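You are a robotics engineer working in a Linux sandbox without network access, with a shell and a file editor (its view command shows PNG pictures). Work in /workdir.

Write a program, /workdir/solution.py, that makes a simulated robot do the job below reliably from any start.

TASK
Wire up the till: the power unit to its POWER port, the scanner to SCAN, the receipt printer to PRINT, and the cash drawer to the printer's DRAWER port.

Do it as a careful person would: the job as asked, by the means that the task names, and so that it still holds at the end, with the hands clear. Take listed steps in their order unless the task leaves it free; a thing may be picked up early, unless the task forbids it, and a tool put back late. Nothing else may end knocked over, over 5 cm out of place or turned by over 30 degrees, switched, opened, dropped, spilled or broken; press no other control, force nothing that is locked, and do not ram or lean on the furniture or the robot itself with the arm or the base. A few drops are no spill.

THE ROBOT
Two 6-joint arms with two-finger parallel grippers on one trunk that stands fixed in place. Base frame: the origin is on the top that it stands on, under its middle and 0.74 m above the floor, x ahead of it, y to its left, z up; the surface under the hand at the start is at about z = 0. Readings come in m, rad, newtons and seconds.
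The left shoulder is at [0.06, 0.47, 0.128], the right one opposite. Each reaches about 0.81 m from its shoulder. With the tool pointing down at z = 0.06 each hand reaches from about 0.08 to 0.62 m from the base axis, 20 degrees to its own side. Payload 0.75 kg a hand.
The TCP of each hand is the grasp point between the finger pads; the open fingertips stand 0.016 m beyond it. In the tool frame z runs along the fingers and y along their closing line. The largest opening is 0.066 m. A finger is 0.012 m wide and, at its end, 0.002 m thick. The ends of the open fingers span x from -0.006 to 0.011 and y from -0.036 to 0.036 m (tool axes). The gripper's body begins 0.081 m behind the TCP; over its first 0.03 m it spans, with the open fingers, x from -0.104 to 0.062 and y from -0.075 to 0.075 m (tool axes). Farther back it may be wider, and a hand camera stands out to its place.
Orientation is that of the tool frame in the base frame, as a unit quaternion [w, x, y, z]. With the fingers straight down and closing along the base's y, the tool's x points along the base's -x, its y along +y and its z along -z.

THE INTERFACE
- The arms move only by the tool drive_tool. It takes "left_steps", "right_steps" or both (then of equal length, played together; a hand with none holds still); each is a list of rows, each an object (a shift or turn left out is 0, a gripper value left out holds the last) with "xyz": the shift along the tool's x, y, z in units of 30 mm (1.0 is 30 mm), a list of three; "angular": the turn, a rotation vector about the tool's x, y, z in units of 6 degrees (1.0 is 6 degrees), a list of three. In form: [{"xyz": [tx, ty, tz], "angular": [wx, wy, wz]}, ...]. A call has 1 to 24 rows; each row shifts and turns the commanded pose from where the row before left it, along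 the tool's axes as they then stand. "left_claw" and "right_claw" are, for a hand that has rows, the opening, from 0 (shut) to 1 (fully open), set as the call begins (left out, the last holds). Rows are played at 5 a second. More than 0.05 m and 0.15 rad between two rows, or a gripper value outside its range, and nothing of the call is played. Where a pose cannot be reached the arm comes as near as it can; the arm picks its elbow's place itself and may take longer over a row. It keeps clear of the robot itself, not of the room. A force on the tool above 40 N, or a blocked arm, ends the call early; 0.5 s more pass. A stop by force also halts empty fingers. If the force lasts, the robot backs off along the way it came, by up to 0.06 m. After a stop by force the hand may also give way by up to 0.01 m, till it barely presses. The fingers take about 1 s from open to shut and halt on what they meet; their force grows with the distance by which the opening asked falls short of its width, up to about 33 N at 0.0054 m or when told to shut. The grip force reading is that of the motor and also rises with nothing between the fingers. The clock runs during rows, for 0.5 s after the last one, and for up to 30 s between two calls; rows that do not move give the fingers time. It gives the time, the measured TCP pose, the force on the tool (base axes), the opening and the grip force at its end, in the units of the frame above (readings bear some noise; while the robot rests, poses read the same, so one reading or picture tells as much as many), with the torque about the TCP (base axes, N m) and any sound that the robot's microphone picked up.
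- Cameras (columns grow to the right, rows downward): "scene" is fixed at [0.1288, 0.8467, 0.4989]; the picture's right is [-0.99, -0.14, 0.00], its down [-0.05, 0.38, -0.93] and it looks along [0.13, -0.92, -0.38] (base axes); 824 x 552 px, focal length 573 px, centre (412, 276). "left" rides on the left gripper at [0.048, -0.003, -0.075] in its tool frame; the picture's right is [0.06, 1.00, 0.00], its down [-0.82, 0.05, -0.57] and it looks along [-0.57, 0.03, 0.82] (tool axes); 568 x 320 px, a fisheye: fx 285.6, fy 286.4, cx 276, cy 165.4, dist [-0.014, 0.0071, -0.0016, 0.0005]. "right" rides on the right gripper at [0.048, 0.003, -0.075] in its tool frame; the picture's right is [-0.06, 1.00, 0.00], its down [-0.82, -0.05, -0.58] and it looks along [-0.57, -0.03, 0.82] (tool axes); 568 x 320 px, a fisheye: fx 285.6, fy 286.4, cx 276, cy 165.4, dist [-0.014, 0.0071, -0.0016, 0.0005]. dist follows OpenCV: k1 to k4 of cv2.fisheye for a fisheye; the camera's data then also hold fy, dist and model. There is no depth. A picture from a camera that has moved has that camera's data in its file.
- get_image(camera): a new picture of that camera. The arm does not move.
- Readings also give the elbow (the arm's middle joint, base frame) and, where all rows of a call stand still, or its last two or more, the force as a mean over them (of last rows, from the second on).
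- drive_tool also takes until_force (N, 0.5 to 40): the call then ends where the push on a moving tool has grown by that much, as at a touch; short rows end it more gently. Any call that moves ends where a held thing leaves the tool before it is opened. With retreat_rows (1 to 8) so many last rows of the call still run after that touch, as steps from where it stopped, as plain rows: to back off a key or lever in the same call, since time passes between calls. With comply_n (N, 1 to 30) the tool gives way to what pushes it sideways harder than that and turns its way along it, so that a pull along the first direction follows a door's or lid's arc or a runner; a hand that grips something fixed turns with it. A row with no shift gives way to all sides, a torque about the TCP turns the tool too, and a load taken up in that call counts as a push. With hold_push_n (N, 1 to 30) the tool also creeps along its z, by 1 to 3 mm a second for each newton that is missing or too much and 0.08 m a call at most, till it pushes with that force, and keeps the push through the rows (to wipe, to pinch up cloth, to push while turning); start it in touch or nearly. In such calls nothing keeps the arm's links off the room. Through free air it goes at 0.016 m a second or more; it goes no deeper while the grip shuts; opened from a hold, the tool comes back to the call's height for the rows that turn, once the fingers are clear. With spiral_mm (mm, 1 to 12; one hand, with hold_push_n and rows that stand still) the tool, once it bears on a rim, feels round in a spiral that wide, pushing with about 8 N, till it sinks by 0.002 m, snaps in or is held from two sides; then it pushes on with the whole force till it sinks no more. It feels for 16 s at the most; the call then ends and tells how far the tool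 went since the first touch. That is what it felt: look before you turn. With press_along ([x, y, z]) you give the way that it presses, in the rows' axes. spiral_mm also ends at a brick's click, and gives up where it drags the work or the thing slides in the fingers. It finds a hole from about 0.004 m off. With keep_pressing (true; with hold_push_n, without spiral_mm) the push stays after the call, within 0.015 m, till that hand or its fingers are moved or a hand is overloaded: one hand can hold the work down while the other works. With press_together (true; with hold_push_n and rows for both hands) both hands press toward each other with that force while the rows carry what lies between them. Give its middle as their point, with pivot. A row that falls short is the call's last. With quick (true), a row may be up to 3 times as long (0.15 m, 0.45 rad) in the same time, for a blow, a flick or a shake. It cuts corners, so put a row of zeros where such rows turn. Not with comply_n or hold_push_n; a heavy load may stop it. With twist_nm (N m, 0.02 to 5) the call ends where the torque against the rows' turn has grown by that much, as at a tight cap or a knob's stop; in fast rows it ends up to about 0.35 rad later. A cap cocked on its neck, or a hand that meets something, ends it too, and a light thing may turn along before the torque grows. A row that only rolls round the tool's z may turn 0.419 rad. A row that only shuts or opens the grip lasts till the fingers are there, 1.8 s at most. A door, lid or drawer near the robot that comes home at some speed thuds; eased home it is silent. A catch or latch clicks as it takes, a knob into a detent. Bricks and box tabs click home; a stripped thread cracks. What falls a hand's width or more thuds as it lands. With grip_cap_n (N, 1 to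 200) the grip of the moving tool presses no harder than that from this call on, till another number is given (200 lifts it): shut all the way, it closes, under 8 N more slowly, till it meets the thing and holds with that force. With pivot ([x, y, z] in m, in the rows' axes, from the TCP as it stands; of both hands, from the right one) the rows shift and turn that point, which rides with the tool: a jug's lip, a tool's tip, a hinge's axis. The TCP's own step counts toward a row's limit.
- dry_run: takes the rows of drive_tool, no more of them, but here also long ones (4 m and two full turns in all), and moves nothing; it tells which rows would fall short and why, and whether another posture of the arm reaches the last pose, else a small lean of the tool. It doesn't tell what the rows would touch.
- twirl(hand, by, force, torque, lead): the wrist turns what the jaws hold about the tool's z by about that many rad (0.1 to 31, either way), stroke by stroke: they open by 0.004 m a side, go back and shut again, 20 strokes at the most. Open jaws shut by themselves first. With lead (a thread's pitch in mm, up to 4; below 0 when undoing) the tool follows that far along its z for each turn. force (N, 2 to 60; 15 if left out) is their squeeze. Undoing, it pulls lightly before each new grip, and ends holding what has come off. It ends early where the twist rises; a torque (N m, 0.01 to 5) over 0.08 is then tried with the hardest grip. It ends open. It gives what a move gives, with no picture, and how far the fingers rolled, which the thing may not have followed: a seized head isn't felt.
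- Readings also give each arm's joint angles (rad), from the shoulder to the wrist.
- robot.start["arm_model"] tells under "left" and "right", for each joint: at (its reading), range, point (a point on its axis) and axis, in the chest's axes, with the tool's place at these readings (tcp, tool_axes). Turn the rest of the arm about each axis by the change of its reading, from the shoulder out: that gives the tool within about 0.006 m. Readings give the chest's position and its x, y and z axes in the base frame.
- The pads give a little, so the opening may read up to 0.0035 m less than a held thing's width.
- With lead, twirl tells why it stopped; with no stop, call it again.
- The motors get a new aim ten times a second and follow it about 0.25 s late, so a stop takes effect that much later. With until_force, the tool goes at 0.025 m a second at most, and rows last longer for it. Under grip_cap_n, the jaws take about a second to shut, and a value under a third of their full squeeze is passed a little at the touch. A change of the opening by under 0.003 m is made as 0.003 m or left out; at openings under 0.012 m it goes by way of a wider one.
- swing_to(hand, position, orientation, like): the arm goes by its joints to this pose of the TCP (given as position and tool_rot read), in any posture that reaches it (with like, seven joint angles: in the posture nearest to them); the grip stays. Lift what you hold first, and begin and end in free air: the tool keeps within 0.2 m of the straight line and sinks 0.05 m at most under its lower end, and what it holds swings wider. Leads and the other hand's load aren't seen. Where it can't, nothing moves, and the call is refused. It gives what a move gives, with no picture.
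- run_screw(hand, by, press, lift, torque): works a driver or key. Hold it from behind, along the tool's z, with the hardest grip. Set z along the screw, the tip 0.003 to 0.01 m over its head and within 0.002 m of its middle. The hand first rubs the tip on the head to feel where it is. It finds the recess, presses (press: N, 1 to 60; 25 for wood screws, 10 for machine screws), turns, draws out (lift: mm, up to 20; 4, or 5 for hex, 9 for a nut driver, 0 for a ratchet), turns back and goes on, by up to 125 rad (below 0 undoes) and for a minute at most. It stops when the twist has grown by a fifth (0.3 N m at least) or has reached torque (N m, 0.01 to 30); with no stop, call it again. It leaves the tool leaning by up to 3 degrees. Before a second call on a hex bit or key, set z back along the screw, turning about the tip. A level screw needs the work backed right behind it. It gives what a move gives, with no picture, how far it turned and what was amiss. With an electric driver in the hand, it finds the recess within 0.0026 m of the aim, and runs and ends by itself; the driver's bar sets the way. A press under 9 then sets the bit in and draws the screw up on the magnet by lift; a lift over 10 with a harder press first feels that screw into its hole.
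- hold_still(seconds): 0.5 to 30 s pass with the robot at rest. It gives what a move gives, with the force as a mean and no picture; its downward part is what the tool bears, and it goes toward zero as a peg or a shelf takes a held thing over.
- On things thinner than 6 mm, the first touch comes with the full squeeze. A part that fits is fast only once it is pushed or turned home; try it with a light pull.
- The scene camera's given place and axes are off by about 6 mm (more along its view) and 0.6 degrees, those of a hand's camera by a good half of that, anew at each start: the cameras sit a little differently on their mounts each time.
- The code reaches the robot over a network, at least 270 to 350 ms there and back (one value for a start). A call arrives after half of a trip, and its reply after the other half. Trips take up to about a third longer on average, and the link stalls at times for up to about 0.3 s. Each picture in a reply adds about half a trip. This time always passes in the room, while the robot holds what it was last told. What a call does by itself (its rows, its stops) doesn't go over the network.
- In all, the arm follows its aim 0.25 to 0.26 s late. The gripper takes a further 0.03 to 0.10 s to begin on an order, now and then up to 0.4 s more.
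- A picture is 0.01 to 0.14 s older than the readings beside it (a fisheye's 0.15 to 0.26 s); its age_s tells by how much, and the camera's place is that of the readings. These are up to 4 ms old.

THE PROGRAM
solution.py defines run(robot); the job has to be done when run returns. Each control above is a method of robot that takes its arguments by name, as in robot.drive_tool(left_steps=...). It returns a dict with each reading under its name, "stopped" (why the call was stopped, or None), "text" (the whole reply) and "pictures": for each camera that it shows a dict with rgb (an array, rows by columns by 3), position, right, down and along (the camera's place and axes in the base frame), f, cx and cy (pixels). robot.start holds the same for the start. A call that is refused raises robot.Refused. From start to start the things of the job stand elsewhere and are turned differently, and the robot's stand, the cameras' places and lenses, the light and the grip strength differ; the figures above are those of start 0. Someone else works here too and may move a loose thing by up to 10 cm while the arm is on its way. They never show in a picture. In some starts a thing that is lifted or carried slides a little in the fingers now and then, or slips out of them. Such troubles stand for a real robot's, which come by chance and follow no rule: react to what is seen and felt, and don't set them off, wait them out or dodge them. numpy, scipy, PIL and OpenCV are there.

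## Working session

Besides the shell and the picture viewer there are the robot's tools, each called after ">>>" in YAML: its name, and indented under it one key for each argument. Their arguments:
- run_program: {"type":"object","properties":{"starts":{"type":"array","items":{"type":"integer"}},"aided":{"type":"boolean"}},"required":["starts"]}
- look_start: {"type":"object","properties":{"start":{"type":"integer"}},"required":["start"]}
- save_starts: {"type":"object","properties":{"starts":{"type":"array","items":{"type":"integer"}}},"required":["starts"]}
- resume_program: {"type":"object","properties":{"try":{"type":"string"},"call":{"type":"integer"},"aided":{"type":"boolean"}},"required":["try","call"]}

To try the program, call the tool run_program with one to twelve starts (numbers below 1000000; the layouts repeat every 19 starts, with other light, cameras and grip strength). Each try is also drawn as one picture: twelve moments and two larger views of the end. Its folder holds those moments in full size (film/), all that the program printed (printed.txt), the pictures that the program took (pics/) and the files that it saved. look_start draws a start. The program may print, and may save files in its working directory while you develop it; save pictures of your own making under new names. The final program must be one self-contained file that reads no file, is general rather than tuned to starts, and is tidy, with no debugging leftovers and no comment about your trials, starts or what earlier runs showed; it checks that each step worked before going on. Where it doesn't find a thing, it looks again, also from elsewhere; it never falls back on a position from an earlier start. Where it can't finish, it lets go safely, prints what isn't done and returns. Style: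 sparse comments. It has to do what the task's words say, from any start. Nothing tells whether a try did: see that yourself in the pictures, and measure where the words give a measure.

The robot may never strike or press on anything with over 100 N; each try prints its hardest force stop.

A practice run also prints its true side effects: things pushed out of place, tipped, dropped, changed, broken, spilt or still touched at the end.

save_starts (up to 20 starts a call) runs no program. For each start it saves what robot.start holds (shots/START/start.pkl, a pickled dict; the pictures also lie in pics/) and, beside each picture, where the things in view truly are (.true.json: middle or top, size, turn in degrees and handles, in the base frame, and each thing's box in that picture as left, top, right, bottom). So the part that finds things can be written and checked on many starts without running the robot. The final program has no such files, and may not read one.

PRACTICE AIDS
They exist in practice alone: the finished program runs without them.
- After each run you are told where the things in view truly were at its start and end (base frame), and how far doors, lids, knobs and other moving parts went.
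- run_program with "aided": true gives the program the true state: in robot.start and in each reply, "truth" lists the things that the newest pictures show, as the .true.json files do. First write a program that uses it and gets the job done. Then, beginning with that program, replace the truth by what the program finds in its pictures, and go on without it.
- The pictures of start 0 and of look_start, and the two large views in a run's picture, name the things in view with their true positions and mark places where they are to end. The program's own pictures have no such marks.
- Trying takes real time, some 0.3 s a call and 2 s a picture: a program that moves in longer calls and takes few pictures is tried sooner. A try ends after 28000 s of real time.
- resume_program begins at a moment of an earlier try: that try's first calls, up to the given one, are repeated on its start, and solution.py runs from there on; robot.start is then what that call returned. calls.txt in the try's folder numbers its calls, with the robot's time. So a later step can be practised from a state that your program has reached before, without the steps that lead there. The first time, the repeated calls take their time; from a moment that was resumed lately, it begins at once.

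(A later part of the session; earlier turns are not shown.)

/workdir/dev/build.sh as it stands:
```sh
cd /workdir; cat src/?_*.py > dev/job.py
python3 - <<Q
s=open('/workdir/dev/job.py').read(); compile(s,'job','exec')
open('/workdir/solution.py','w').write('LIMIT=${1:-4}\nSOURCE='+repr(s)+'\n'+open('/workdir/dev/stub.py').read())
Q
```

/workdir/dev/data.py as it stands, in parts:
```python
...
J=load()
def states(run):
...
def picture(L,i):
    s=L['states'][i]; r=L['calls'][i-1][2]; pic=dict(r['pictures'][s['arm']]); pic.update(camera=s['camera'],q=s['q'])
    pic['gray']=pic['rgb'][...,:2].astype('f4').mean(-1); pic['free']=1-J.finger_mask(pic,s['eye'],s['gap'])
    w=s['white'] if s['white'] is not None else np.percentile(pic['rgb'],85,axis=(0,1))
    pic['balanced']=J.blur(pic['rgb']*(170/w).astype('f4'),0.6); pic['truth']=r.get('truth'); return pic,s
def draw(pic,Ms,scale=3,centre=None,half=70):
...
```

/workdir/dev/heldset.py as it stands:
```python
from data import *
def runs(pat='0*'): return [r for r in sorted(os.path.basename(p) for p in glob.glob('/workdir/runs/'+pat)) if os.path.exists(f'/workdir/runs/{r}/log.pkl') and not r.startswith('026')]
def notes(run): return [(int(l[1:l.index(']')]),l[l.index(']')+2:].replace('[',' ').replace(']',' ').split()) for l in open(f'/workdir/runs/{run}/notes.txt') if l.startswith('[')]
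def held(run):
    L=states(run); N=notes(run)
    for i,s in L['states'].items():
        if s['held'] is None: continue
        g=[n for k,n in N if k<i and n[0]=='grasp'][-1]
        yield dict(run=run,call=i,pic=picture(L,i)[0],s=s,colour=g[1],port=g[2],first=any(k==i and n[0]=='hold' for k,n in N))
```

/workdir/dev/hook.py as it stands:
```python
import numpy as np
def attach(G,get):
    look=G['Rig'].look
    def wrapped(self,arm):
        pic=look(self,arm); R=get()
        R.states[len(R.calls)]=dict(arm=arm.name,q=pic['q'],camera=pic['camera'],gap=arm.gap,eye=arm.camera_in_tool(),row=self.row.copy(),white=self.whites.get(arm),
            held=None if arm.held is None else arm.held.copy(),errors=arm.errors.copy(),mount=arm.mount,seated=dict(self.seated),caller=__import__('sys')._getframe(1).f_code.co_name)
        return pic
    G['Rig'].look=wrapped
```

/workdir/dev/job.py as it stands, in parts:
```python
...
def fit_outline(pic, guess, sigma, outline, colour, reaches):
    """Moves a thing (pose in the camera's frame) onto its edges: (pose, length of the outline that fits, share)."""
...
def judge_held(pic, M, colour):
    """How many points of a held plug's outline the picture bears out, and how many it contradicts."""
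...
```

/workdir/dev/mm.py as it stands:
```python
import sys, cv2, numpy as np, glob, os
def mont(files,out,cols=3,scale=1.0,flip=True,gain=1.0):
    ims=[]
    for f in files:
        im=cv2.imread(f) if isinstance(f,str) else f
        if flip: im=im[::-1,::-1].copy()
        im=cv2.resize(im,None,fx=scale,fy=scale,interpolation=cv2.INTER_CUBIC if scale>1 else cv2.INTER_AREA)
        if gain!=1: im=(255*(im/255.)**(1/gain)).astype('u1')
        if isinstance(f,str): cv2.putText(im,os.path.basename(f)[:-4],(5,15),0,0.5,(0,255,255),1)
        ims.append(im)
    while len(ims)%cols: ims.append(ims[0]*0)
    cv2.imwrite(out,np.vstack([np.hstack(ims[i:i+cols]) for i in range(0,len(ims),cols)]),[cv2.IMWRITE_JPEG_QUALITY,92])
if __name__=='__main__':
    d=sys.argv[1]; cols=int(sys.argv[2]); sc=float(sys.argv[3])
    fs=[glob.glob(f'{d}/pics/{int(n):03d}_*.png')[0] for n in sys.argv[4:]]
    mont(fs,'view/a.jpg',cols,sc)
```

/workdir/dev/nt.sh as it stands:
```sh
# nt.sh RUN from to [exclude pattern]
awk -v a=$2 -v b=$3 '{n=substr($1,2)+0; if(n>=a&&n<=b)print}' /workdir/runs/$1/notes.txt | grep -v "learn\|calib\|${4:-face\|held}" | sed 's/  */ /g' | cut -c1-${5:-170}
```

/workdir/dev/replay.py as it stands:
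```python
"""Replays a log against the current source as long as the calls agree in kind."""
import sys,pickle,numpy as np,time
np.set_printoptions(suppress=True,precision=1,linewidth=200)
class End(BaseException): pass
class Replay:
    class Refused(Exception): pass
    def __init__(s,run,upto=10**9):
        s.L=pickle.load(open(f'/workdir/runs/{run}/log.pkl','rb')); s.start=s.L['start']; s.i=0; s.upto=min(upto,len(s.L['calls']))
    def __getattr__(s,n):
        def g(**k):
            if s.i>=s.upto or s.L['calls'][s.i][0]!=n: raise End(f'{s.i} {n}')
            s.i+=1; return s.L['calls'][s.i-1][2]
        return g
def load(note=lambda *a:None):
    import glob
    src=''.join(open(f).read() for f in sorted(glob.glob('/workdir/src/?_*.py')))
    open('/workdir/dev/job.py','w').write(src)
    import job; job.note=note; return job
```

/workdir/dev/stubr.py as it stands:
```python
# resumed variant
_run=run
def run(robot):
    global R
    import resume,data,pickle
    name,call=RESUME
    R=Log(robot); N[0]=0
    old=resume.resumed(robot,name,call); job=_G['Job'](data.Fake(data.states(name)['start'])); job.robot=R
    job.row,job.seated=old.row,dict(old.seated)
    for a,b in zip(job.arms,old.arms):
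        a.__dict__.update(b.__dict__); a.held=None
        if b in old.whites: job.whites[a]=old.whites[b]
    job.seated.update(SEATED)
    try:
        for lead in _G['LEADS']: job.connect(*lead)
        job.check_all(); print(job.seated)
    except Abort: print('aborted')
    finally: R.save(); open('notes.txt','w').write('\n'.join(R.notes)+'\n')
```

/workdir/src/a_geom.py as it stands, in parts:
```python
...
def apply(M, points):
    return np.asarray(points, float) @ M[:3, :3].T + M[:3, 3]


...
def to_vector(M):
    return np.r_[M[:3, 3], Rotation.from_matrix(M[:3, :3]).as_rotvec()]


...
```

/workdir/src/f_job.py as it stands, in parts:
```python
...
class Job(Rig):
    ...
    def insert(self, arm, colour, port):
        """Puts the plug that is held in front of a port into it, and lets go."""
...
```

```bash
cd /workdir/dev; cat pv.py; ls -la /workdir/view /workdir/dev/view 2>/dev/null | head
```

```text
"""pv.py RUN cols scale call..."""
import sys,glob,pickle,cv2,numpy as np; sys.path.insert(0,'/workdir/dev')
from mm import mont
L=pickle.load(open(f'/workdir/runs/{sys.argv[1]}/log.pkl','rb')); ims=[]
for a in sys.argv[4:]:
    lo,hi=(a.split('-')*2)[:2]
    for i in range(int(lo),int(hi)+1):
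        if i<=len(L['calls']) and L['calls'][i-1][0]=='get_image':
            for nm,p in L['calls'][i-1][2]['pictures'].items():
                im=p['rgb'][::-1,::-1,::-1].copy(); cv2.putText(im,f'{i} {nm}',(5,15),0,.55,(0,255,255),1); ims.append(im)
mont(ims,'/workdir/view/a.jpg',int(sys.argv[2]),float(sys.argv[3]),flip=False)
/workdir/view:
total 3132
drwxr-xr-x 2 agent agent   4096 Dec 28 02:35 .
drwxr-xr-x 9 agent agent   4096 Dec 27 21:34 ..
-rw-r--r-- 1 agent agent 326763 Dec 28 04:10 a.jpg
-rw-r--r-- 1 agent agent  74091 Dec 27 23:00 a.png
-rw-r--r-- 1 agent agent 626968 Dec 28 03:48 b.jpg
-rw-r--r-- 1 agent agent 690929 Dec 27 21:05 m0.jpg
-rw-r--r-- 1 agent agent 695883 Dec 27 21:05 m1.jpg
-rw-r--r-- 1 agent agent 770473 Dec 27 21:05 m2.jpg
```

View /workdir/view/a.jpg

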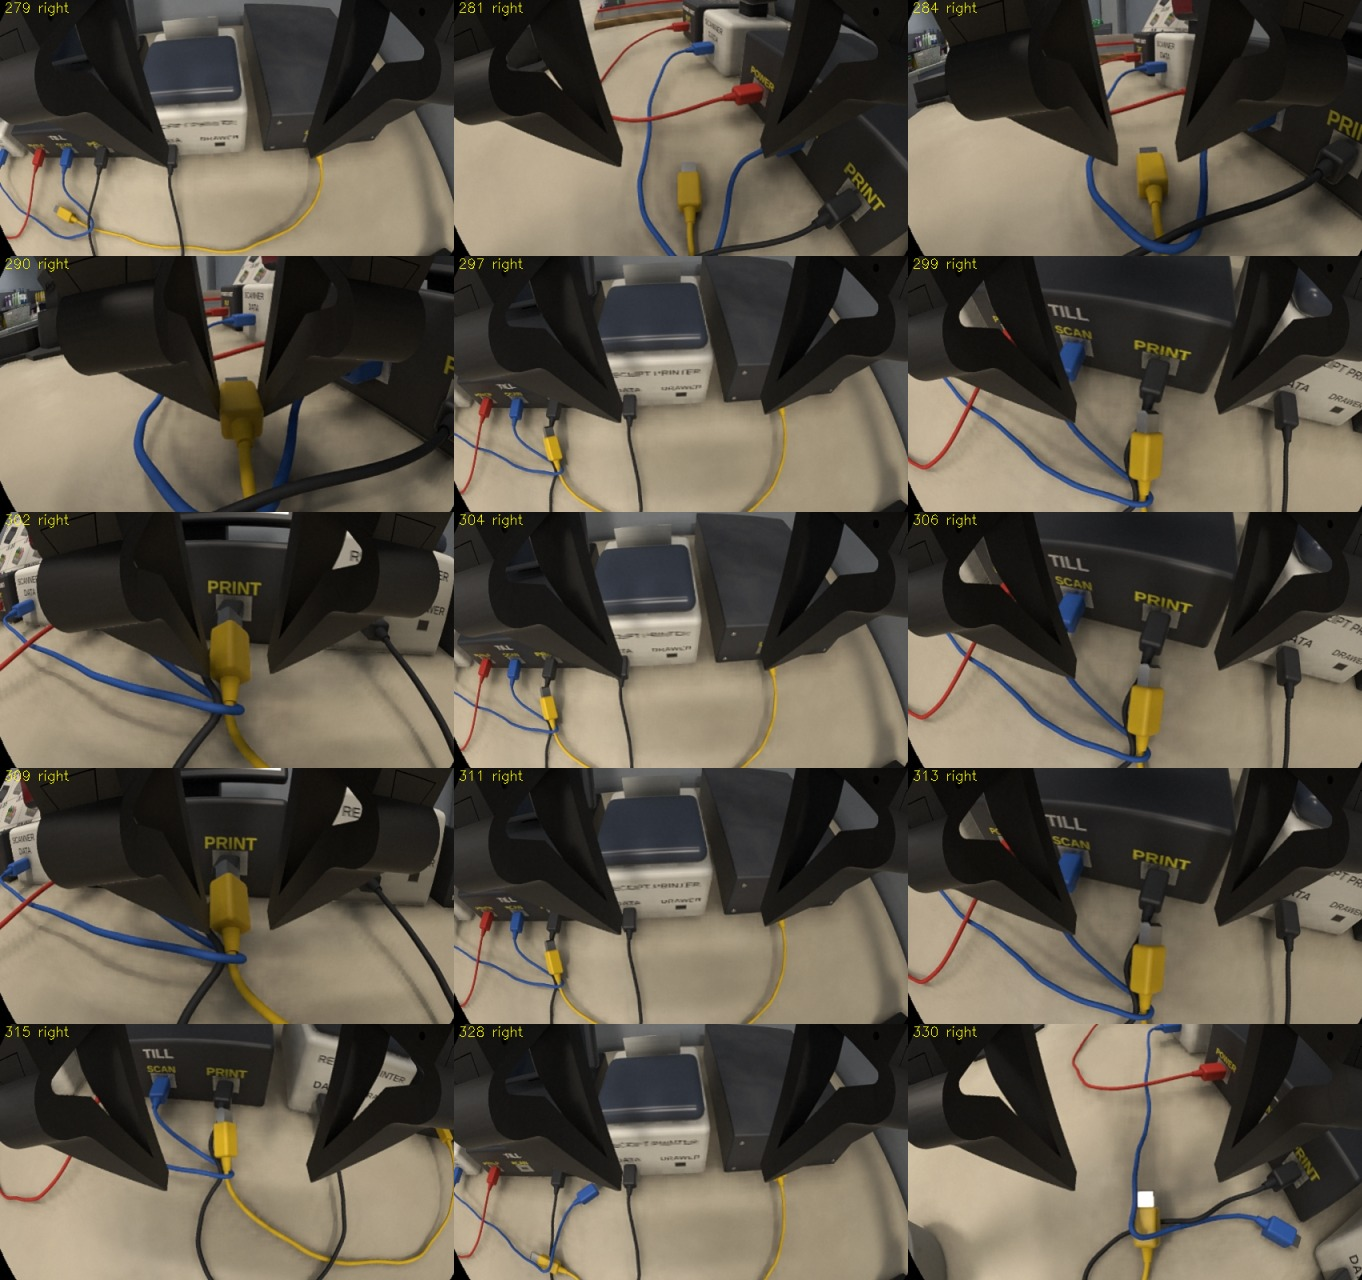

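```bash
cd /workdir/dev; python3 - <<'EOF'
from heldset import *
for r in runs('02[4789]*'):
    N=notes(r); out=[]
    for k,n in N:
        if n[0]=='grasp' and n[1]=='yellow' and float(n[5])>-40: out.append((k,n[2],n[3][0],n[4],n[5],n[7]))
    print(r,int(r.split('start')[1])%19,out[:2])
EOF
```

```text
024_start54 16 [(295, 'DRAWER', 'r', '279.4', '74.6', '74.72')]
024_start55 17 [(253, 'DRAWER', 'r', '265.6', '-39.5', '102.6')]
024_start56 18 [(287, 'DRAWER', 'r', '363.', '-1.2', '45.41'), (304, 'DRAWER', 'r', '276.6', '2.3', '45.54')]
024_start57 0 [(284, 'DRAWER', 'r', '361.1', '-2.3', '46.67'), (301, 'DRAWER', 'r', '277.1', '-31.5', '42.07')]
024_start58 1 [(291, 'DRAWER', 'r', '341.9', '12.2', '47.16'), (308, 'DRAWER', 'r', '352.3', '23.1', '53.49')]
024_start59 2 [(281, 'DRAWER', 'r', '269.5', '100.5', '76.53'), (294, 'DRAWER', 'r', '266.5', '82.6', '80.63')]
024_start61 4 [(302, 'DRAWER', 'r', '264.4', '26.1', '78.28')]
024_start62 5 [(291, 'DRAWER', 'r', '145.9', '51.7', '112.1')]
024_start63 6 [(382, 'DRAWER', 'r', '246.9', '21.2', '72.67'), (399, 'DRAWER', 'r', '252.9', '42.4', '72.57')]
024_start64 7 [(342, 'DRAWER', 'r', '284.3', '12.2', '56.44')]
027_start65 8 [(288, 'DRAWER', 'r', '277.3', '60.9', '78.25')]
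027_start66 9 [(366, 'DRAWER', 'r', '195.4', '33.1', '71.6')]
027_start67 10 [(382, 'DRAWER', 'r', '268.7', '75.6', '76.4')]
027_start68 11 [(287, 'DRAWER', 'r', '279.', '76.3', '74.21')]
027_start69 12 [(290, 'DRAWER', 'r', '302.1', '3.1', '98.34')]
027_start70 13 [(285, 'DRAWER', 'r', '263.', '97.5', '86.6')]
027_start71 14 [(321, 'DRAWER', 'r', '251.3', '46.4', '82.68')]
027_start72 15 [(284, 'DRAWER', 'r', '250.4', '45.1', '100.6'), (329, 'DRAWER', 'r', '249.1', '49.4', '89.72')]
027_start79 3 [(402, 'DRAWER', 'r', '159.3', '78.', '88.63')]
028_start73 16 [(293, 'DRAWER', 'r', '278.4', '74.2', '75.2')]
028_start74 17 [(257, 'DRAWER', 'r', '265.9', '-39.4', '102.1')]
028_start75 18 [(287, 'DRAWER', 'r', '363.5', '-0.9', '43.77')]
028_start76 0 [(277, 'DRAWER', 'r', '360.2', '3.8', '49.08')]
028_start77 1 [(333, 'DRAWER', 'r', '343.3', '11.', '51.47')]
028_start78 2 [(278, 'DRAWER', 'r', '266.4', '75.9', '89.04'), (294, 'DRAWER', 'r', '264.6', '75.7', '79.01')]
028_start80 4 []
028_start81 5 [(292, 'DRAWER', 'r', '141.1', '50.8', '115.5')]
028_start82 6 [(313, 'DRAWER', 'r', '247.2', '20.7', '84.27'), (330, 'DRAWER', 'r', '243.', '24.9', '75.97')]
028_start83 7 [(297, 'DRAWER', 'r', '273.2', '18.7', '68.28'), (313, 'DRAWER', 'r', '274.3', '20.2', '62.71')]
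028_start98 3 []
029_start117 3 [(436, 'DRAWER', 'r', '153.8', '76.2', '80.45')]
029_start84 8 [(282, 'DRAWER', 'r', '277.2', '56.6', '83.65')]
029_start85 9 [(367, 'DRAWER', 'r', '159.8', '17.8', '74.24')]
029_start86 10 [(374, 'DRAWER', 'r', '268.1', '74.6', '76.26')]
029_start87 11 [(281, 'DRAWER', 'r', '278.1', '75.1', '74.14'), (299, 'DRAWER', 'r', '314.1', '3.3', '13.01')]
029_start88 12 [(332, 'DRAWER', 'r', '321.3', '22.1', '57.96'), (348, 'DRAWER', 'r', '298.7', '-22.1', '48.59')]
029_start89 13 [(320, 'DRAWER', 'r', '265.', '99.8', '86.72')]
029_start90 14 [(337, 'DRAWER', 'r', '250.2', '47.', '83.88'), (353, 'DRAWER', 'r', '248.2', '49.4', '77.83')]
029_start91 15 [(282, 'DRAWER', 'r', '253.5', '45.', '99.37'), (299, 'DRAWER', 'r', '252.3', '47.4', '80.58')]
029_start92 16 [(310, 'DRAWER', 'r', '279.6', '74.1', '76.09')]
029_start93 17 [(252, 'DRAWER', 'r', '265.4', '-39.3', '102.7')]
029_start99 4 [(296, 'DRAWER', 'r', '261.8', '25.6', '78.77')]
```

```bash
cd /workdir/dev; cat > mv.py <<'EOF'
"""mv.py cols scale run:call ..."""
import sys,glob,pickle,cv2,numpy as np; sys.path.insert(0,'/workdir/dev')
from mm import mont
ims=[]; last=None
for a in sys.argv[3:]:
    r,cs=a.split(':'); r=r if '_' in r else r.replace('.','_start')
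    L=pickle.load(open(f'/workdir/runs/{r}/log.pkl','rb'))
    for i in map(int,cs.split(',')):
        while L['calls'][i-1][0]!='get_image': i-=1
        for nm,p in L['calls'][i-1][2]['pictures'].items():
            im=p['rgb'][::-1,::-1,::-1].copy(); cv2.putText(im,f'{r} {i} {nm[0]}',(5,20),0,.7,(0,255,255),2); ims.append(im)
mont(ims,'/workdir/view/a.jpg',int(sys.argv[1]),float(sys.argv[2]),flip=False)
EOF
python3 mv.py 4 0.62 024.54:295 024.59:281 024.61:302 024.62:291 024.63:382 027.65:288 027.66:366 027.67:382 027.68:287 027.70:285 027.71:321 027.72:284 027.79:402 028.73:293 028.78:278 028.83:297 029.117:436 029.84:282 029.85:367 029.86:374 029.87:281 029.88:332 029.89:320 029.90:337 029.91:282 029.92:310 029.99:296 028.82:313
```

```text
(no output)
```

View /workdir/view/a.jpg

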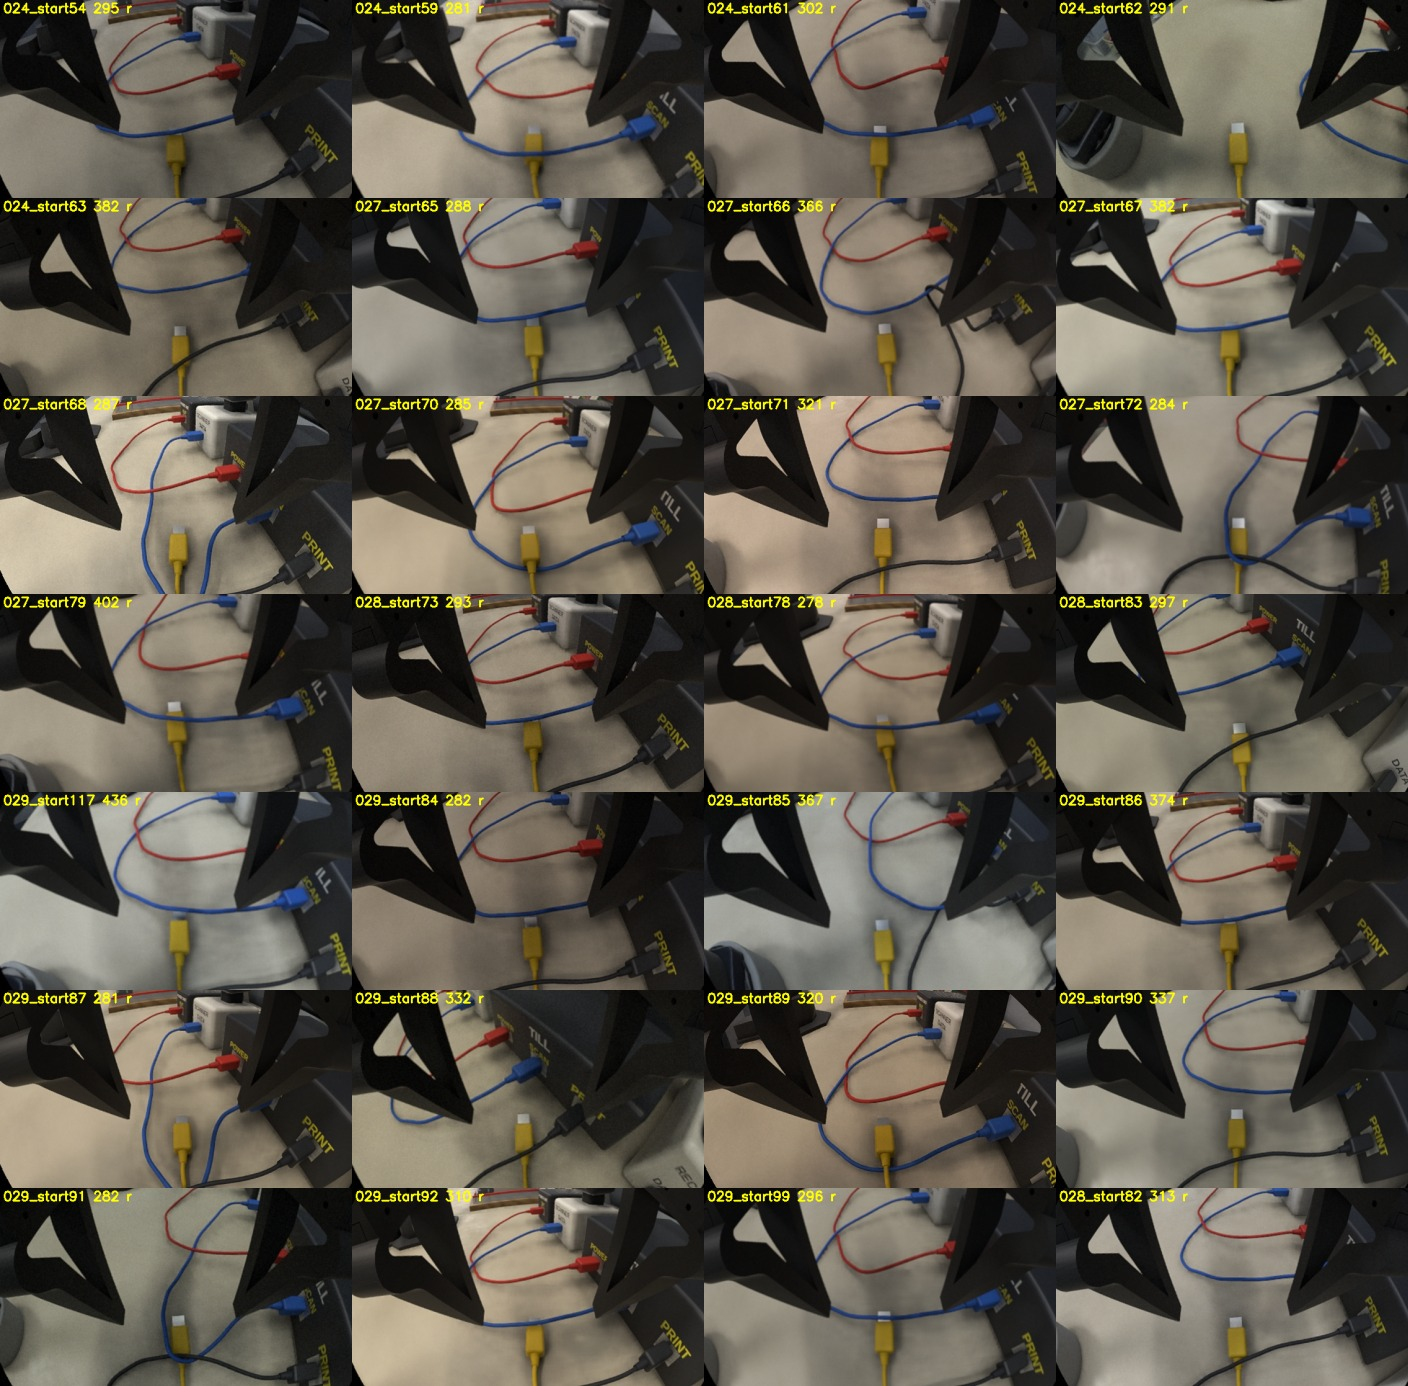

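```bash
cd /workdir/dev; for a in "027_start68 285 315" "027_start70 283 325" "029_start89 318 350" "027_start72 282 345" "029_start91 280 345"; do echo == $a; sh nt.sh $a 'face\|tip\|held\|descent\|options\|home\|port' 150; done
```

```text
== 027_start68 285 315
[287] grasp yellow DRAWER right [279. 76.3 5.5] 74.21 0.8569 [74.2 32. 0. ]
[290] hover [ -0.5 -1.3 1.4 3. -10.5 4.1] 0.9844
[294] gap 0.0158
[296] hold 35 0 0.0158
[310] press 0 [ 3. -0.6 -0.2] [-3.4 -2.8 0.6] False
[311] press 6 [ 4.9 0.4 -0.1] [-8.9 -2.7 -0.3] False
[312] press 11 [9. 0.5 0.1] [-10.3 0.4 -1.2] False
[313] press 16 [10.2 0.5 0.2] [-19.3 0.2 -0.7] False
[314] press 20 [15.5 0.4 0.2] [-21. 0.1 0.3] True
== 027_start70 283 325
[285] grasp yellow DRAWER right [263. 97.5 6. ] 86.6 0.06692 [86.6 32. 0. ]
[288] hover [ 0.7 0. 0.6 3.2 1.4 -0.1] 0.9841
[292] gap 0.0159
[294] hold 31 0 0.0159
[306] press 0 [3.9 0.4 0.9] [-3.4 -3.9 0.2] False
[307] press 6 [ 6.3 -0.3 0. ] [-5.5 0. -0.7] False
[308] press 11 [7.3 0.1 0.3] [-12.1 -2.6 -1.9] False
[309] press 16 [10.1 0.2 0.4] [-14.6 0.7 -5.4] False
[310] press 20 [12.2 0.2 -0. ] [-23.4 0.2 0. ] False
[311] press 24 [16.8 0.3 -0.4] [-25.2 1.7 -2.2] True
== 029_start89 318 350
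[320] grasp yellow DRAWER right [265. 99.8 5.2] 86.72 0.4124 [86.7 32. 0. ]
[323] hover [-0.3 -0.7 2.4 0.1 8.5 -4.6] 1
[327] gap 0.0158
[329] hold 30 0 0.0158 0.0006608
[340] press 0 [ 4.5 0. -0.2] [-2. -3.5 0.6] False
[341] press 6 [ 6.9 -0.3 -0.1] [-6.1 -1.6 0.1] False
[342] press 11 [10. -0. -0.2] [-10.7 -0.2 -3.4] False
[343] press 16 [15.6 -0. -0.5] [-13.8 2.2 -2.1] True
== 027_start72 282 345
[284] grasp yellow DRAWER right [250.4 45.1 6.9] 100.6 3.567 [100.6 32. -0. ]
[287] hover [ 1. 0.1 0.2 1.4 -22.3 -1.7] 0.7188
[291] gap 0.0159
[293] hold 30 0.416 0.0159
[293] TROUBLE the fingers do not hold the plug alone and squarely
[329] grasp yellow DRAWER right [249.1 49.4 6.5] 89.72 5.911 [101.7 32. 0. ]
[329] detour 4.968
[332] hover [ 0.4 0.1 1. 11. -16.3 10.5] 0.6094
[337] gap 0.0159
[339] hold 21 0.4601 0.0158
[339] TROUBLE the fingers do not hold the plug alone and squarely
== 029_start91 280 345
[282] grasp yellow DRAWER right [253.5 45. 7.1] 99.37 4.254 [99.4 32. 0. ]
[285] hover [ 0.5 -0.1 0.1 4.8 -25. 0.2] 0.7812
[290] gap 0.0159
[292] hold 19 0.4178 0.0159 0.001302
[292] TROUBLE the fingers do not hold the plug alone and squarely
[299] grasp yellow DRAWER right [252.3 47.4 5.7] 80.58 7.366 [80.6 32. 0. ]
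[299] detour 6.916
[302] hover [ -0.9 -0.8 1.5 7.9 -28.6 6. ] 0.7344
[306] TROUBLE the fingers did not get down
[312] grasp yellow DRAWER right [251.8 48.7 6.3] 68.67 16.1 [92.7 32. -8. ]
[312] detour 10.79
[314] pinch 1.365 0.06 [230.8 -7.5 2. ] 73.67 [73.7 10. 0. ]
[316] pull [245.1 -21. 7.5] 84.51
[321] gap 0.0024
[323] gap 0.0024
[331] grasp yellow DRAWER right [207.3 8.1 5.2] 79.47 3.882 [79.5 32. 0. ]
[334] hover [ -0.5 -1.1 1.5 2.2 -20. -1.6] 0.9375
[338] gap 0.0159
[340] hold 36 3.762e-05 0.0159 0.0008477
```

```bash
cd /workdir/dev; python3 pv.py 027_start68 4 0.62 287-340; cp ../view/a.jpg ../view/b.jpg; python3 pv.py 029_start89 4 0.62 320-350; python3 -c "
import cv2,numpy as np
a=cv2.imread('/workdir/view/a.jpg');b=cv2.imread('/workdir/view/b.jpg');cv2.imwrite('/workdir/view/a.jpg',np.vstack([b[:600],a[:400]]))"
```

```text
(no output)
```

View /workdir/view/a.jpg

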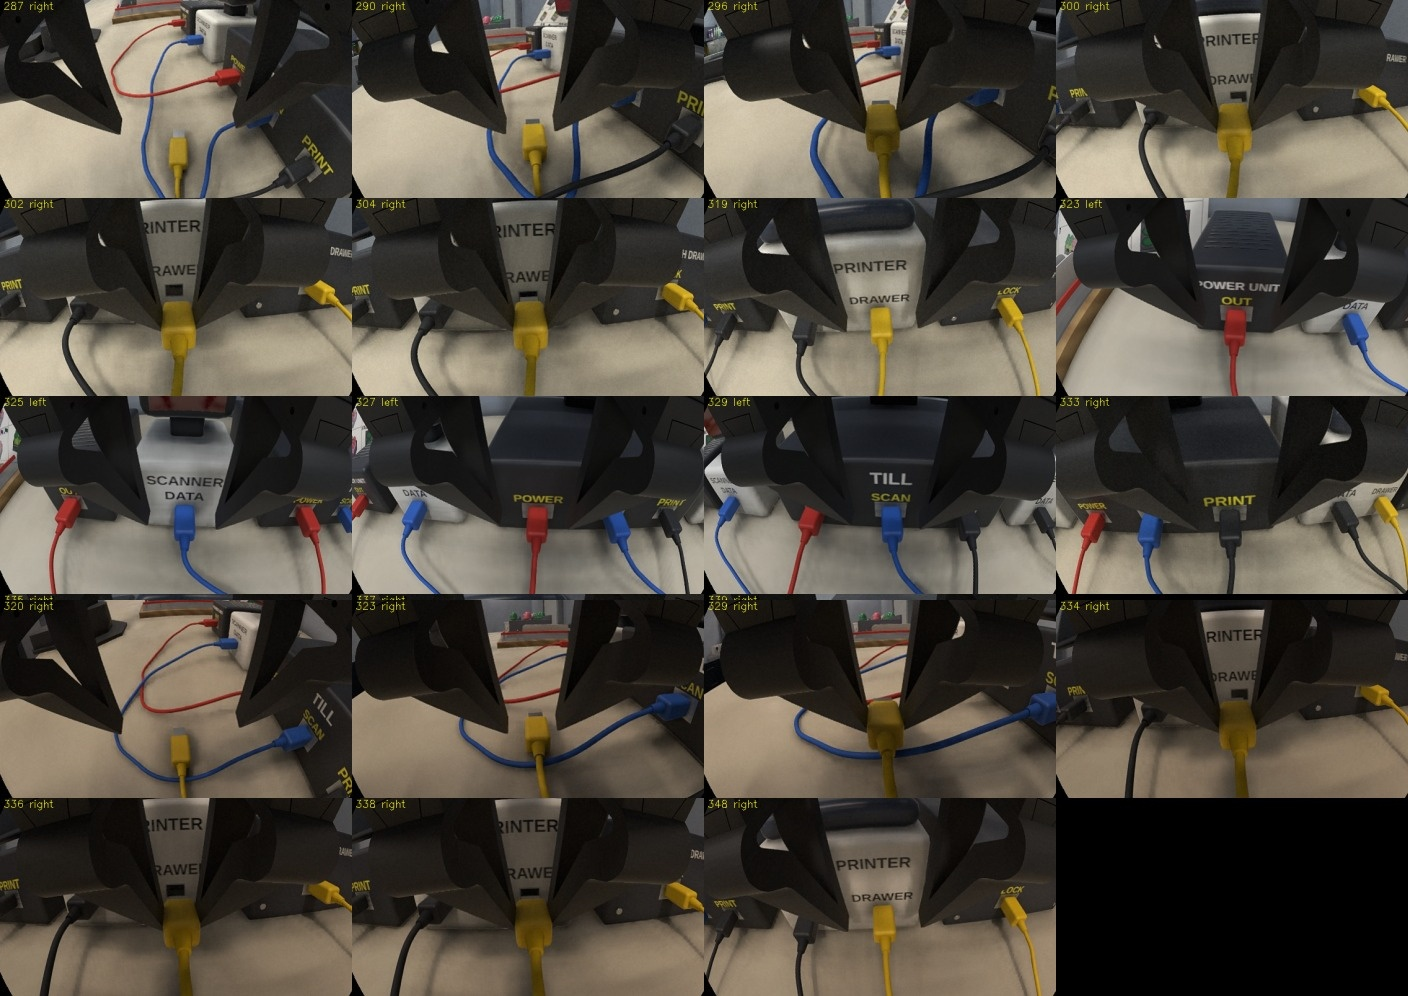

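```bash
cd /workdir/dev; cat rb.sh; cat data.py; sh nt.sh 029_start117 118 160 'face\|tip'; echo; sh nt.sh 029_start117 285 400 'face\|tip\|descent\|held'
```

```text
# rb.sh RUN CALL [seated dict] [limit]
cd /workdir; sh dev/build.sh ${4:-5}; (echo "RESUME=('$1',$2); SEATED=${3:-dict()}"; cat dev/stubr.py) >> solution.py
import sys,os,pickle,glob; sys.path.insert(0,'/workdir/dev')
from replay import *
import hook,cv2
J=load()
def states(run):
    L=pickle.load(open(f'/workdir/runs/{run}/log.pkl','rb'))
    if 'states' not in L:
        from log import Log
        t=open(f'/workdir/runs/{run}/solution.py').read(); G0={}; exec(t[:t.index('\nimport sys,time')],G0)
        G={'note':lambda *a:None}; exec(G0['SOURCE'],G); R=Log(Replay(run)); hook.attach(G,lambda:R)
        try: G['run'](R)
        except End as e: print('end',e)
        L['states']=R.states; pickle.dump(L,open(f'/workdir/runs/{run}/log.pkl','wb'))
    return L
def picture(L,i):
    s=L['states'][i]; r=L['calls'][i-1][2]; pic=dict(r['pictures'][s['arm']]); pic.update(camera=s['camera'],q=s['q'])
    pic['gray']=pic['rgb'][...,:2].astype('f4').mean(-1); pic['free']=1-J.finger_mask(pic,s['eye'],s['gap'])
    w=s['white'] if s['white'] is not None else np.percentile(pic['rgb'],85,axis=(0,1))
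    pic['balanced']=J.blur(pic['rgb']*(170/w).astype('f4'),0.6); pic['truth']=r.get('truth'); return pic,s
def draw(pic,Ms,scale=3,centre=None,half=70):
    im=np.clip(pic['balanced'][...,::-1],0,255).astype('u1'); im=(255*(im/255)**.6).astype('u1'); im=cv2.resize(im,None,fx=scale,fy=scale,interpolation=cv2.INTER_CUBIC)
    for M,c in Ms:
        _,uv,_=J.plug_outline(pic,J.inv(pic['camera'])@M)
        for p in uv: cv2.circle(im,tuple(((p+.5)*scale).astype(int).tolist()),1,c,-1)
    if centre is not None:
        u=(J.project(pic,J.apply(J.inv(pic['camera']),centre))+.5)*scale
        im=cv2.getRectSubPix(im,(2*half*scale,2*half*scale),tuple(map(float,u)))
    return im[::-1,::-1].copy()
class Fake:
    class Refused(Exception): pass
    def __init__(s,st): s.start=st
    def dry_run(s,**k): return {'text':''}
def job_at(run,call):
    L=states(run); job=J.Job(Fake(L['start']))
    r=next(c[2] for c in L['calls'][:call][::-1] if c[0]=='drive_tool')
    for a in job.arms: a.read(r); a.aim=a.q.copy()
    for i,s in L['states'].items():
        if i>call: break
        a=getattr(job,s['arm']); a.errors=s['errors']; a.held=s['held']; job.row=s['row']; job.seated=s['seated']
        if s['held'] is not None: job.pictures=[]
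        elif s['caller']=='scan': job.pictures.append(picture(L,i)[0])
    job.pictures=job.pictures[-4:]
    for pic in job.pictures: pic['plugs']={c:J.find_plugs(pic,c,job.row[0,3]-.003) for c in J.TIP}
    return job,L
[118] options [(4.1, 'l', [0.147, 0.33], 63, 'SCANNER'), (18.4, 'r', [0.147, 0.33], 63, 'SCANNER'), (8.3, 'l', [0.081, -0.112], -95, 'SCAN'), (10.8, 'r', [0.081, -0.112],
[124] grasp blue SCANNER left [146.5 330.2 5.8] 62.39 2.759 [62.4 32. 0. ]
[128] hover [ 1.8 0.1 1.9 -4.9 -12.9 10.3] 0.9375
[131] descent [1.3 0.5 0.1] [-0.6 -0.6 1.9]
[132] gap 0.0162
[134] held 0.0162 [ 4.3 -0.2 -1.1 3.4 -6.3 -0.1] 27
[134] hold 27 0 0.0162 0.004426
[137] TROUBLE stopped in row 2 (left hand): the held thing left the tool; the commanded pose is now the measured one
[143] options [(2.1, 'l', [0.183, 0.304], 33, 'SCANNER'), (18.0, 'r', [0.183, 0.304], 33, 'SCANNER'), (8.8, 'l', [0.081, -0.11], -96, 'SCAN'), (11.3, 'r', [0.081, -0.11],
[149] grasp blue SCANNER left [183.9 304.9 5.6] 33.82 0.05557 [33.8 32. 0. ]
[153] hover [ 2.7 1.3 0.6 -5.7 -51.6 -0.8] 0.9531
[156] descent [ 0.4 0.2 -0.9] [-0.8 0.1 2.1]
[157] gap 0.0158
[159] held 0.0158 [ 1.3 -0.4 0.8 0.9 14.9 -0.3] 31
[159] hold 31 0 0.0158 0.001592

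[288] grasp black PRINTER right [ 15.2 -325.6 4.2] -108.2 3.6 [-108.2 32. -24. ]
[294] hover [ 1.2 -3.2 2.2 -35.7 -15.1 -3.2] 0.7937
[298] gap 0.0185
[300] hold 9 0.0003431 0.0168 0
[300] TROUBLE the fingers do not hold the plug alone and squarely
[307] options [(16.7, 'l', [0.008, -0.326], -116, 'PRINTER'), (11.3, 'r', [0.008, -0.326], -116, 'PRINTER')]
[314] grasp black PRINTER right [ 9.6 -324.5 4.3] -109.1 7.041 [-85.1 32. -16. ]
[317] detour 3.238
[322] hover [ 2.4 -0.1 1.9 -17.5 -49.8 2.2] 0.7812
[326] gap 0.0158
[328] hold 21 0.001441 0.0158 0.0009008
[344] press 0 [ 3.3 -1.2 0.6] [-0.7 0. -2.8] False
[345] press 6 [ 5.8 -1.4 0.8] [-7.9 2.6 -3.1] False
[346] press 11 [ 5.7 -1.5 0.9] [-13.7 0.2 -2.5] False
[347] press 16 [ 5.7 -1.4 1. ] [-19.1 -0.4 -2.2] False
[348] press 20 [ 5.6 -1.4 0.9] [-27. 0.2 -1.3] False
[349] press 20.1 [ 5.7 -1.2 0.5] [-27.3 1.9 0.4] False
[350] press 20.1 [ 6. -1.3 0.4] [-24.7 2. -0.4] False
[351] press 20.1 [ 6.8 -1.7 0.5] [-25.4 -1.7 -1.4] False
[352] press 20.1 [ 7. -1.8 0.1] [-25.5 -0.6 -1.5] False
[353] stop 25.84 [ 8. -3.1 0.3] False
[357] port PRINTER
[357] home False [-4. -0.1 -0.1 -0.4 3.2 2.3] 11 0.1642
[357] home True [-4.1 -2.9 0.1 23.3 -3.1 92.3] 13 0.194
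[359] port PRINTER
[359] home False [-6.2 -0.1 -0.1 -0.5 3.5 1.8] 10 0.1613
[359] home True [ -3.6 -1.4 -3.4 -4.5 -205.2 -5.3] 14 0.2121
[361] port PRINTER
[361] home False [-8.7 -0.3 -0.2 0. -3.2 -0.7] 15 0.2542
[361] home True [ -8.2 -1.6 -0.6 -2.4 -17.2 -17. ] 18 0.3051
[361] TROUBLE no plug is home in PRINTER
[363] options [(7.6, 'l', [0.257, -0.135], 8, 'PRINTER'), (3.8, 'r', [0.257, -0.135], 8, 'PRINTER')]
[365] grasp black PRINTER right [ 256.9 -133.5 4.7] 8.868 0.002684 [ 8.9 32. 0. ]
[368] hover [ 3. -0.3 0.2 -8.3 -6.9 3. ] 0.7937
[372] gap 0.0158
[374] hold 18 0 0.0158 0.0006066
[384] press 0 [3.6 0.6 0.7] [-0.7 -2.9 0.3] False
[385] press 6 [ 4.9 -0. -0. ] [-6.8 -1.3 0.2] False
[386] press 11 [6.1 0. 0.1] [-14.7 -0.3 1.6] False
[387] press 16 [ 7.4 0.3 -0.1] [-19.4 -3.1 -0.3] False
[388] press 20 [12.1 0.1 -0.4] [-22.3 1. 1.8] True
[393] port PRINTER
[393] home False [ 0.6 0.1 -0.8 0.7 24.9 -11.8] 66 1
[398] options [(17.1, 'l', [0.161, 0.139], 87, 'DRAWER'), (10.0, 'r', [0.161, 0.139], 87, 'DRAWER'), (18.2, 'l', [0.144, -0.312], -90, 'LOCK'), (2.5, 'r', [0.144, -0.312]
```

```bash
cd /workdir/dev; python3 mv.py 3 0.8 029.117:124,128,134,143,314,322,328,338,340,342,357,365; sh nt.sh 029_start117 326 345 'xxx'; python3 st.py 029_start117 | tail -12
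```

```text
[326] gap 0.0158
[328] held 0.0158 [ 0.9 0.2 -0.2 3.9 256.4 -0.8] 21
[328] hold 21 0.001441 0.0158 0.0009008
[334] held 0.0158 [ 0.2 -0. 0. 1.1 -0.6 -0.1] 19
[334] face [ 0.5 0.7 -0.6 4.6 -3.7 -0.6] 30
[334] tip [-21.7 -0.8 0.9 -7. -4. 0.9]
[336] held 0.0158 [ 0. -0. 0. 0.6 -0.1 -0. ] 18
[336] face [-0.1 -0.7 -0.6 1.2 -1.9 0.4] 27
[336] tip [-13.1 -1.1 -1.7 -3.3 -5.6 0. ]
[338] held 0.0158 [ 0.1 -0. -0.1 0.5 -0.7 -0. ] 20
[338] face [-0. -0.3 -0.6 2.7 -2.3 0.3] 24
[338] tip [-5.4 0.6 -1.7 1.5 0.6 1.5]
[339] tip [-1. -0.5 -1.8 -0.4 3.4 -1.9]
[340] tip [-0.5 -0.3 -1.8 -5.4 5.5 0.3]
[341] tip [-1.4 1.5 -0.2 -2.7 7.6 -0.1]
[342] tip [-1.1 0.2 1.3 -2.6 7.6 -0. ]
[343] tip [-0.2 -0.8 0.7 -0.7 7.3 0.6]
[344] press 0 [ 3.3 -1.2 0.6] [-0.7 0. -2.8] False
[345] press 6 [ 5.8 -1.4 0.8] [-7.9 2.6 -3.1] False
117 71 SNAP press 20 [12.1
117 109 SNAP press 20 [12.3
117 137 l  [-0.068, -0.084, -0.101, -0.12, -0.141] 0.884 0.089 stopped in row 2 (left hand): the held thing 
117 175 SNAP press 20 [11.9
117 220 SNAP press 19.19 [11.8
117 263 SNAP press 15.93 [11.9
117 353 r stop 25.84 [ [-0.149, -0.147, -0.147, -0.148, -0.148] 0.038 0.067 stopped in row 4 (right hand): the arm was bl
117 388 SNAP press 20 [12.1
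117 427 SNAP press 20 [15.2
117 460 SNAP press 20 [15.5
```

View /workdir/view/a.jpg

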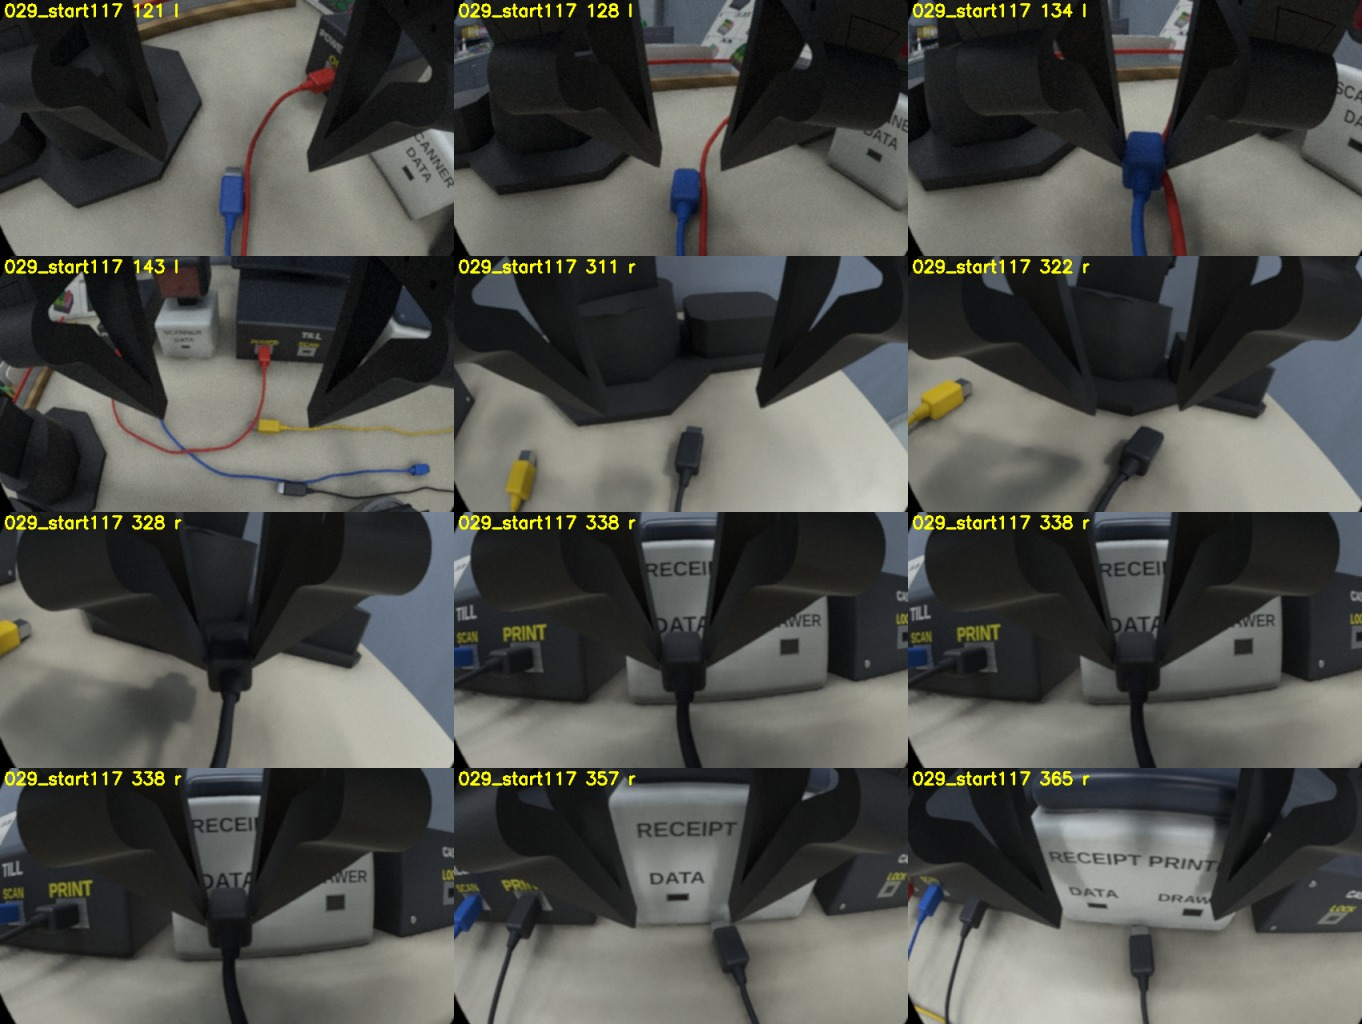

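```bash
cd /workdir/dev; cat hf3.py; cat hv.py
```

```text
from heldset import *
import itertools,multiprocessing as mp
from mm import mont
cv2.setNumThreads(1)
SL=[J.frame(J.rot(1,p),(x,0,z)) for x,z in ((0,0),(.005,0),(-.005,0),(0,.003),(0,.006),(0,-.003)) for p in (0,.25,-.25)]
def judge(pic,M,colour):
    points,uv,normals=J.plug_outline(pic,M)
    if len(points)<8: return 0,0
    (near,sn),(far,sf)=(J.find_edges(pic['balanced'],uv,normals,r,colour) for r in (2,9))
    good=(abs(((near-uv)*normals).sum(1))<1)&(sn>.2)
    out=((far-uv)*normals).sum(1)
    merged=np.where(sf>.2,(out>0)&(points[:,0]>0),colour=='black')
    return int(good.sum()),int(np.sum(~good&~merged))
def refit(pic,guess,colour):
    M=J.fit_outline(pic,guess,(0.001,0.001,0.001,0.01,0.02,0.004),J.plug_outline,colour,(6,4,2,2))[0]
    n=g,b=judge(pic,M,colour); w=None
    if b>3 or g<15:
        c=[(g-b+3,M,g,b)]
        for S in SL:
            P=J.fit_outline(pic,guess@S,(0.003,0.001,0.002,0.03,0.08,0.01),J.plug_outline,colour,(10,6,3,2,2))[0]
            gg,bb=judge(pic,P,colour); v=J.to_vector(J.inv(guess)@P)
            c.append((gg-bb-1000*J.norm(v[:3])-10*abs(v[4]),P,gg,bb))
        _,M,g,b=max(c,key=lambda t:t[0])
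    return M,g,b,n
def work(run):
    out=[]; cur=None; last=-9
    for h in held(run):
        pic,s=h.pop('pic'),h.pop('s'); old=J.inv(s['eye'])@s['held']
        if h['first'] or cur is None or any(n[0]=='gap' and last<k<h['call'] for k,n in notes(run)): cur=old
        last=h['call']
        M,g,b,n=refit(pic,cur,h['colour']); v=J.to_vector(J.inv(cur)@M)*1000
        h.update(v=v,g=g,b=b,n=n,gap=s['gap'])
        if J.norm(v[:3])>2.6 or abs(v[4])>50 or g-b<15 or b>6:
            P=s['camera']@M; im=draw(pic,[(s['camera']@cur,(0,0,255)),(P,(0,255,0))],2,J.apply(P,(0,0,0.002)),52)
            cv2.putText(im,f"{run[1:3]}_{run[9:]}:{h['call']}{'F'*h['first']} {g},{b} p{v[4]:.0f}",(2,12),0,.42,(0,255,255),1); h['im']=im
        if g>=12: cur=M
        out.append(h)
    return out
if __name__=='__main__':
    with mp.Pool(2) as p: R=sum(p.map(work,runs(),1),[])
    pickle.dump(R,open('/tmp/hf3.pkl','wb'))
    for name,sel in [('a',sorted([h for h in R if 'im' in h],key=lambda h:(h['first'],h['colour'])))]:
        print(len(sel)); mont([h['im'] for h in sel],f'../view/{name}.jpg',9,1,flip=False)
"""hv.py run:call ... : the held plug with the estimate after that look."""
from data import *
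from mm import mont
ims=[]
for a in sys.argv[1:]:
    run,i=a.split(':'); i=int(i); run=run if '_' in run else '017_start'+run; L=states(run); pic,s=picture(L,i)
    P=s['camera']@J.inv(s['eye'])@s['held']
    im=draw(pic,[(P,(0,255,0))],2,J.apply(P,(0.003,0,0.004)),70); cv2.putText(im,a,(2,14),0,.5,(0,255,255),1); ims.append(im)
mont(ims,'../view/a.jpg',6,1,flip=False)
```

```bash
cd /workdir/dev; cat > hz.py <<'EOF'
"""hz.py run first call...: hypotheses for a held plug, relative to the planned hold."""
from data import *
from mm import mont
run=sys.argv[1]; L=states(run); colour=sys.argv[2]; ims=[]
plan=L['states'][int(sys.argv[3])]['held']
for i in map(int,sys.argv[3:]):
    pic,s=picture(L,i); guess=J.inv(s['eye'])@plan
    M=J.fit_outline(pic,guess,(0.001,0.001,0.001,0.01,0.02,0.004),J.plug_outline,colour,(6,4,2,2))[0]
    fits=[(M,J.judge_held(pic,M,colour))]
    for S in J.SLIDES:
        M=J.fit_outline(pic,guess@S,(0.003,0.001,0.002,0.03,0.08,0.01),J.plug_outline,colour,(10,6,3,2,2))[0]; fits.append((M,J.judge_held(pic,M,colour)))
    fits=fits[:1]+sorted(fits[1:],key=lambda f:f[1][1]-f[1][0])[:3]
    for M,j in fits:
        v=J.to_vector(J.inv(guess)@M)*1000; print(i,j,v.round(1))
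        im=draw(pic,[(s['camera']@M,(0,255,0))],3,J.apply(s['camera']@guess,(0.003,0,0.004)),56); cv2.putText(im,f'{i} {j} x{v[0]:.1f} z{v[2]:.1f} p{v[4]:.0f}',(2,14),0,.5,(0,255,255),1); ims.append(im)
mont(ims,'../view/a.jpg',4,1,flip=False)
EOF
python3 hz.py 029_start117 black 328 334 338
```

```text
328 (11, 12) [ 0.7  0.2  0.  -0.2 -0.1 -0. ]
328 (21, 0) [  0.9   0.2  -0.2   3.9 256.4  -0.8]
328 (20, 0) [ 1.2  0.2  1.9  4.1 31.9 -0.6]
328 (20, 0) [  1.2   0.2  -0.8   4.8 288.8  -0.9]
334 (14, 8) [ 0.4  0.2 -0.8 -0.9 -2.8  0.1]
334 (24, 0) [  0.4   0.1   3.5   7.5 -80.7  -0.3]
334 (23, 0) [  0.6   0.1   3.4   3.6 -84.8  -1.7]
334 (20, 0) [ 1.5  0.1  1.8  5.9 31.8 -0.8]
338 (11, 12) [ 0.8  0.1  0.   0.2 -0.2 -0. ]
338 (23, 0) [  0.7   0.1   3.3   2.1 -86.9  -0.4]
338 (23, 0) [  0.4   0.1   3.5   3.  -80.8  -0. ]
338 (20, 0) [  1.5   0.1  -0.3   1.5 228.2  -0.5]
```

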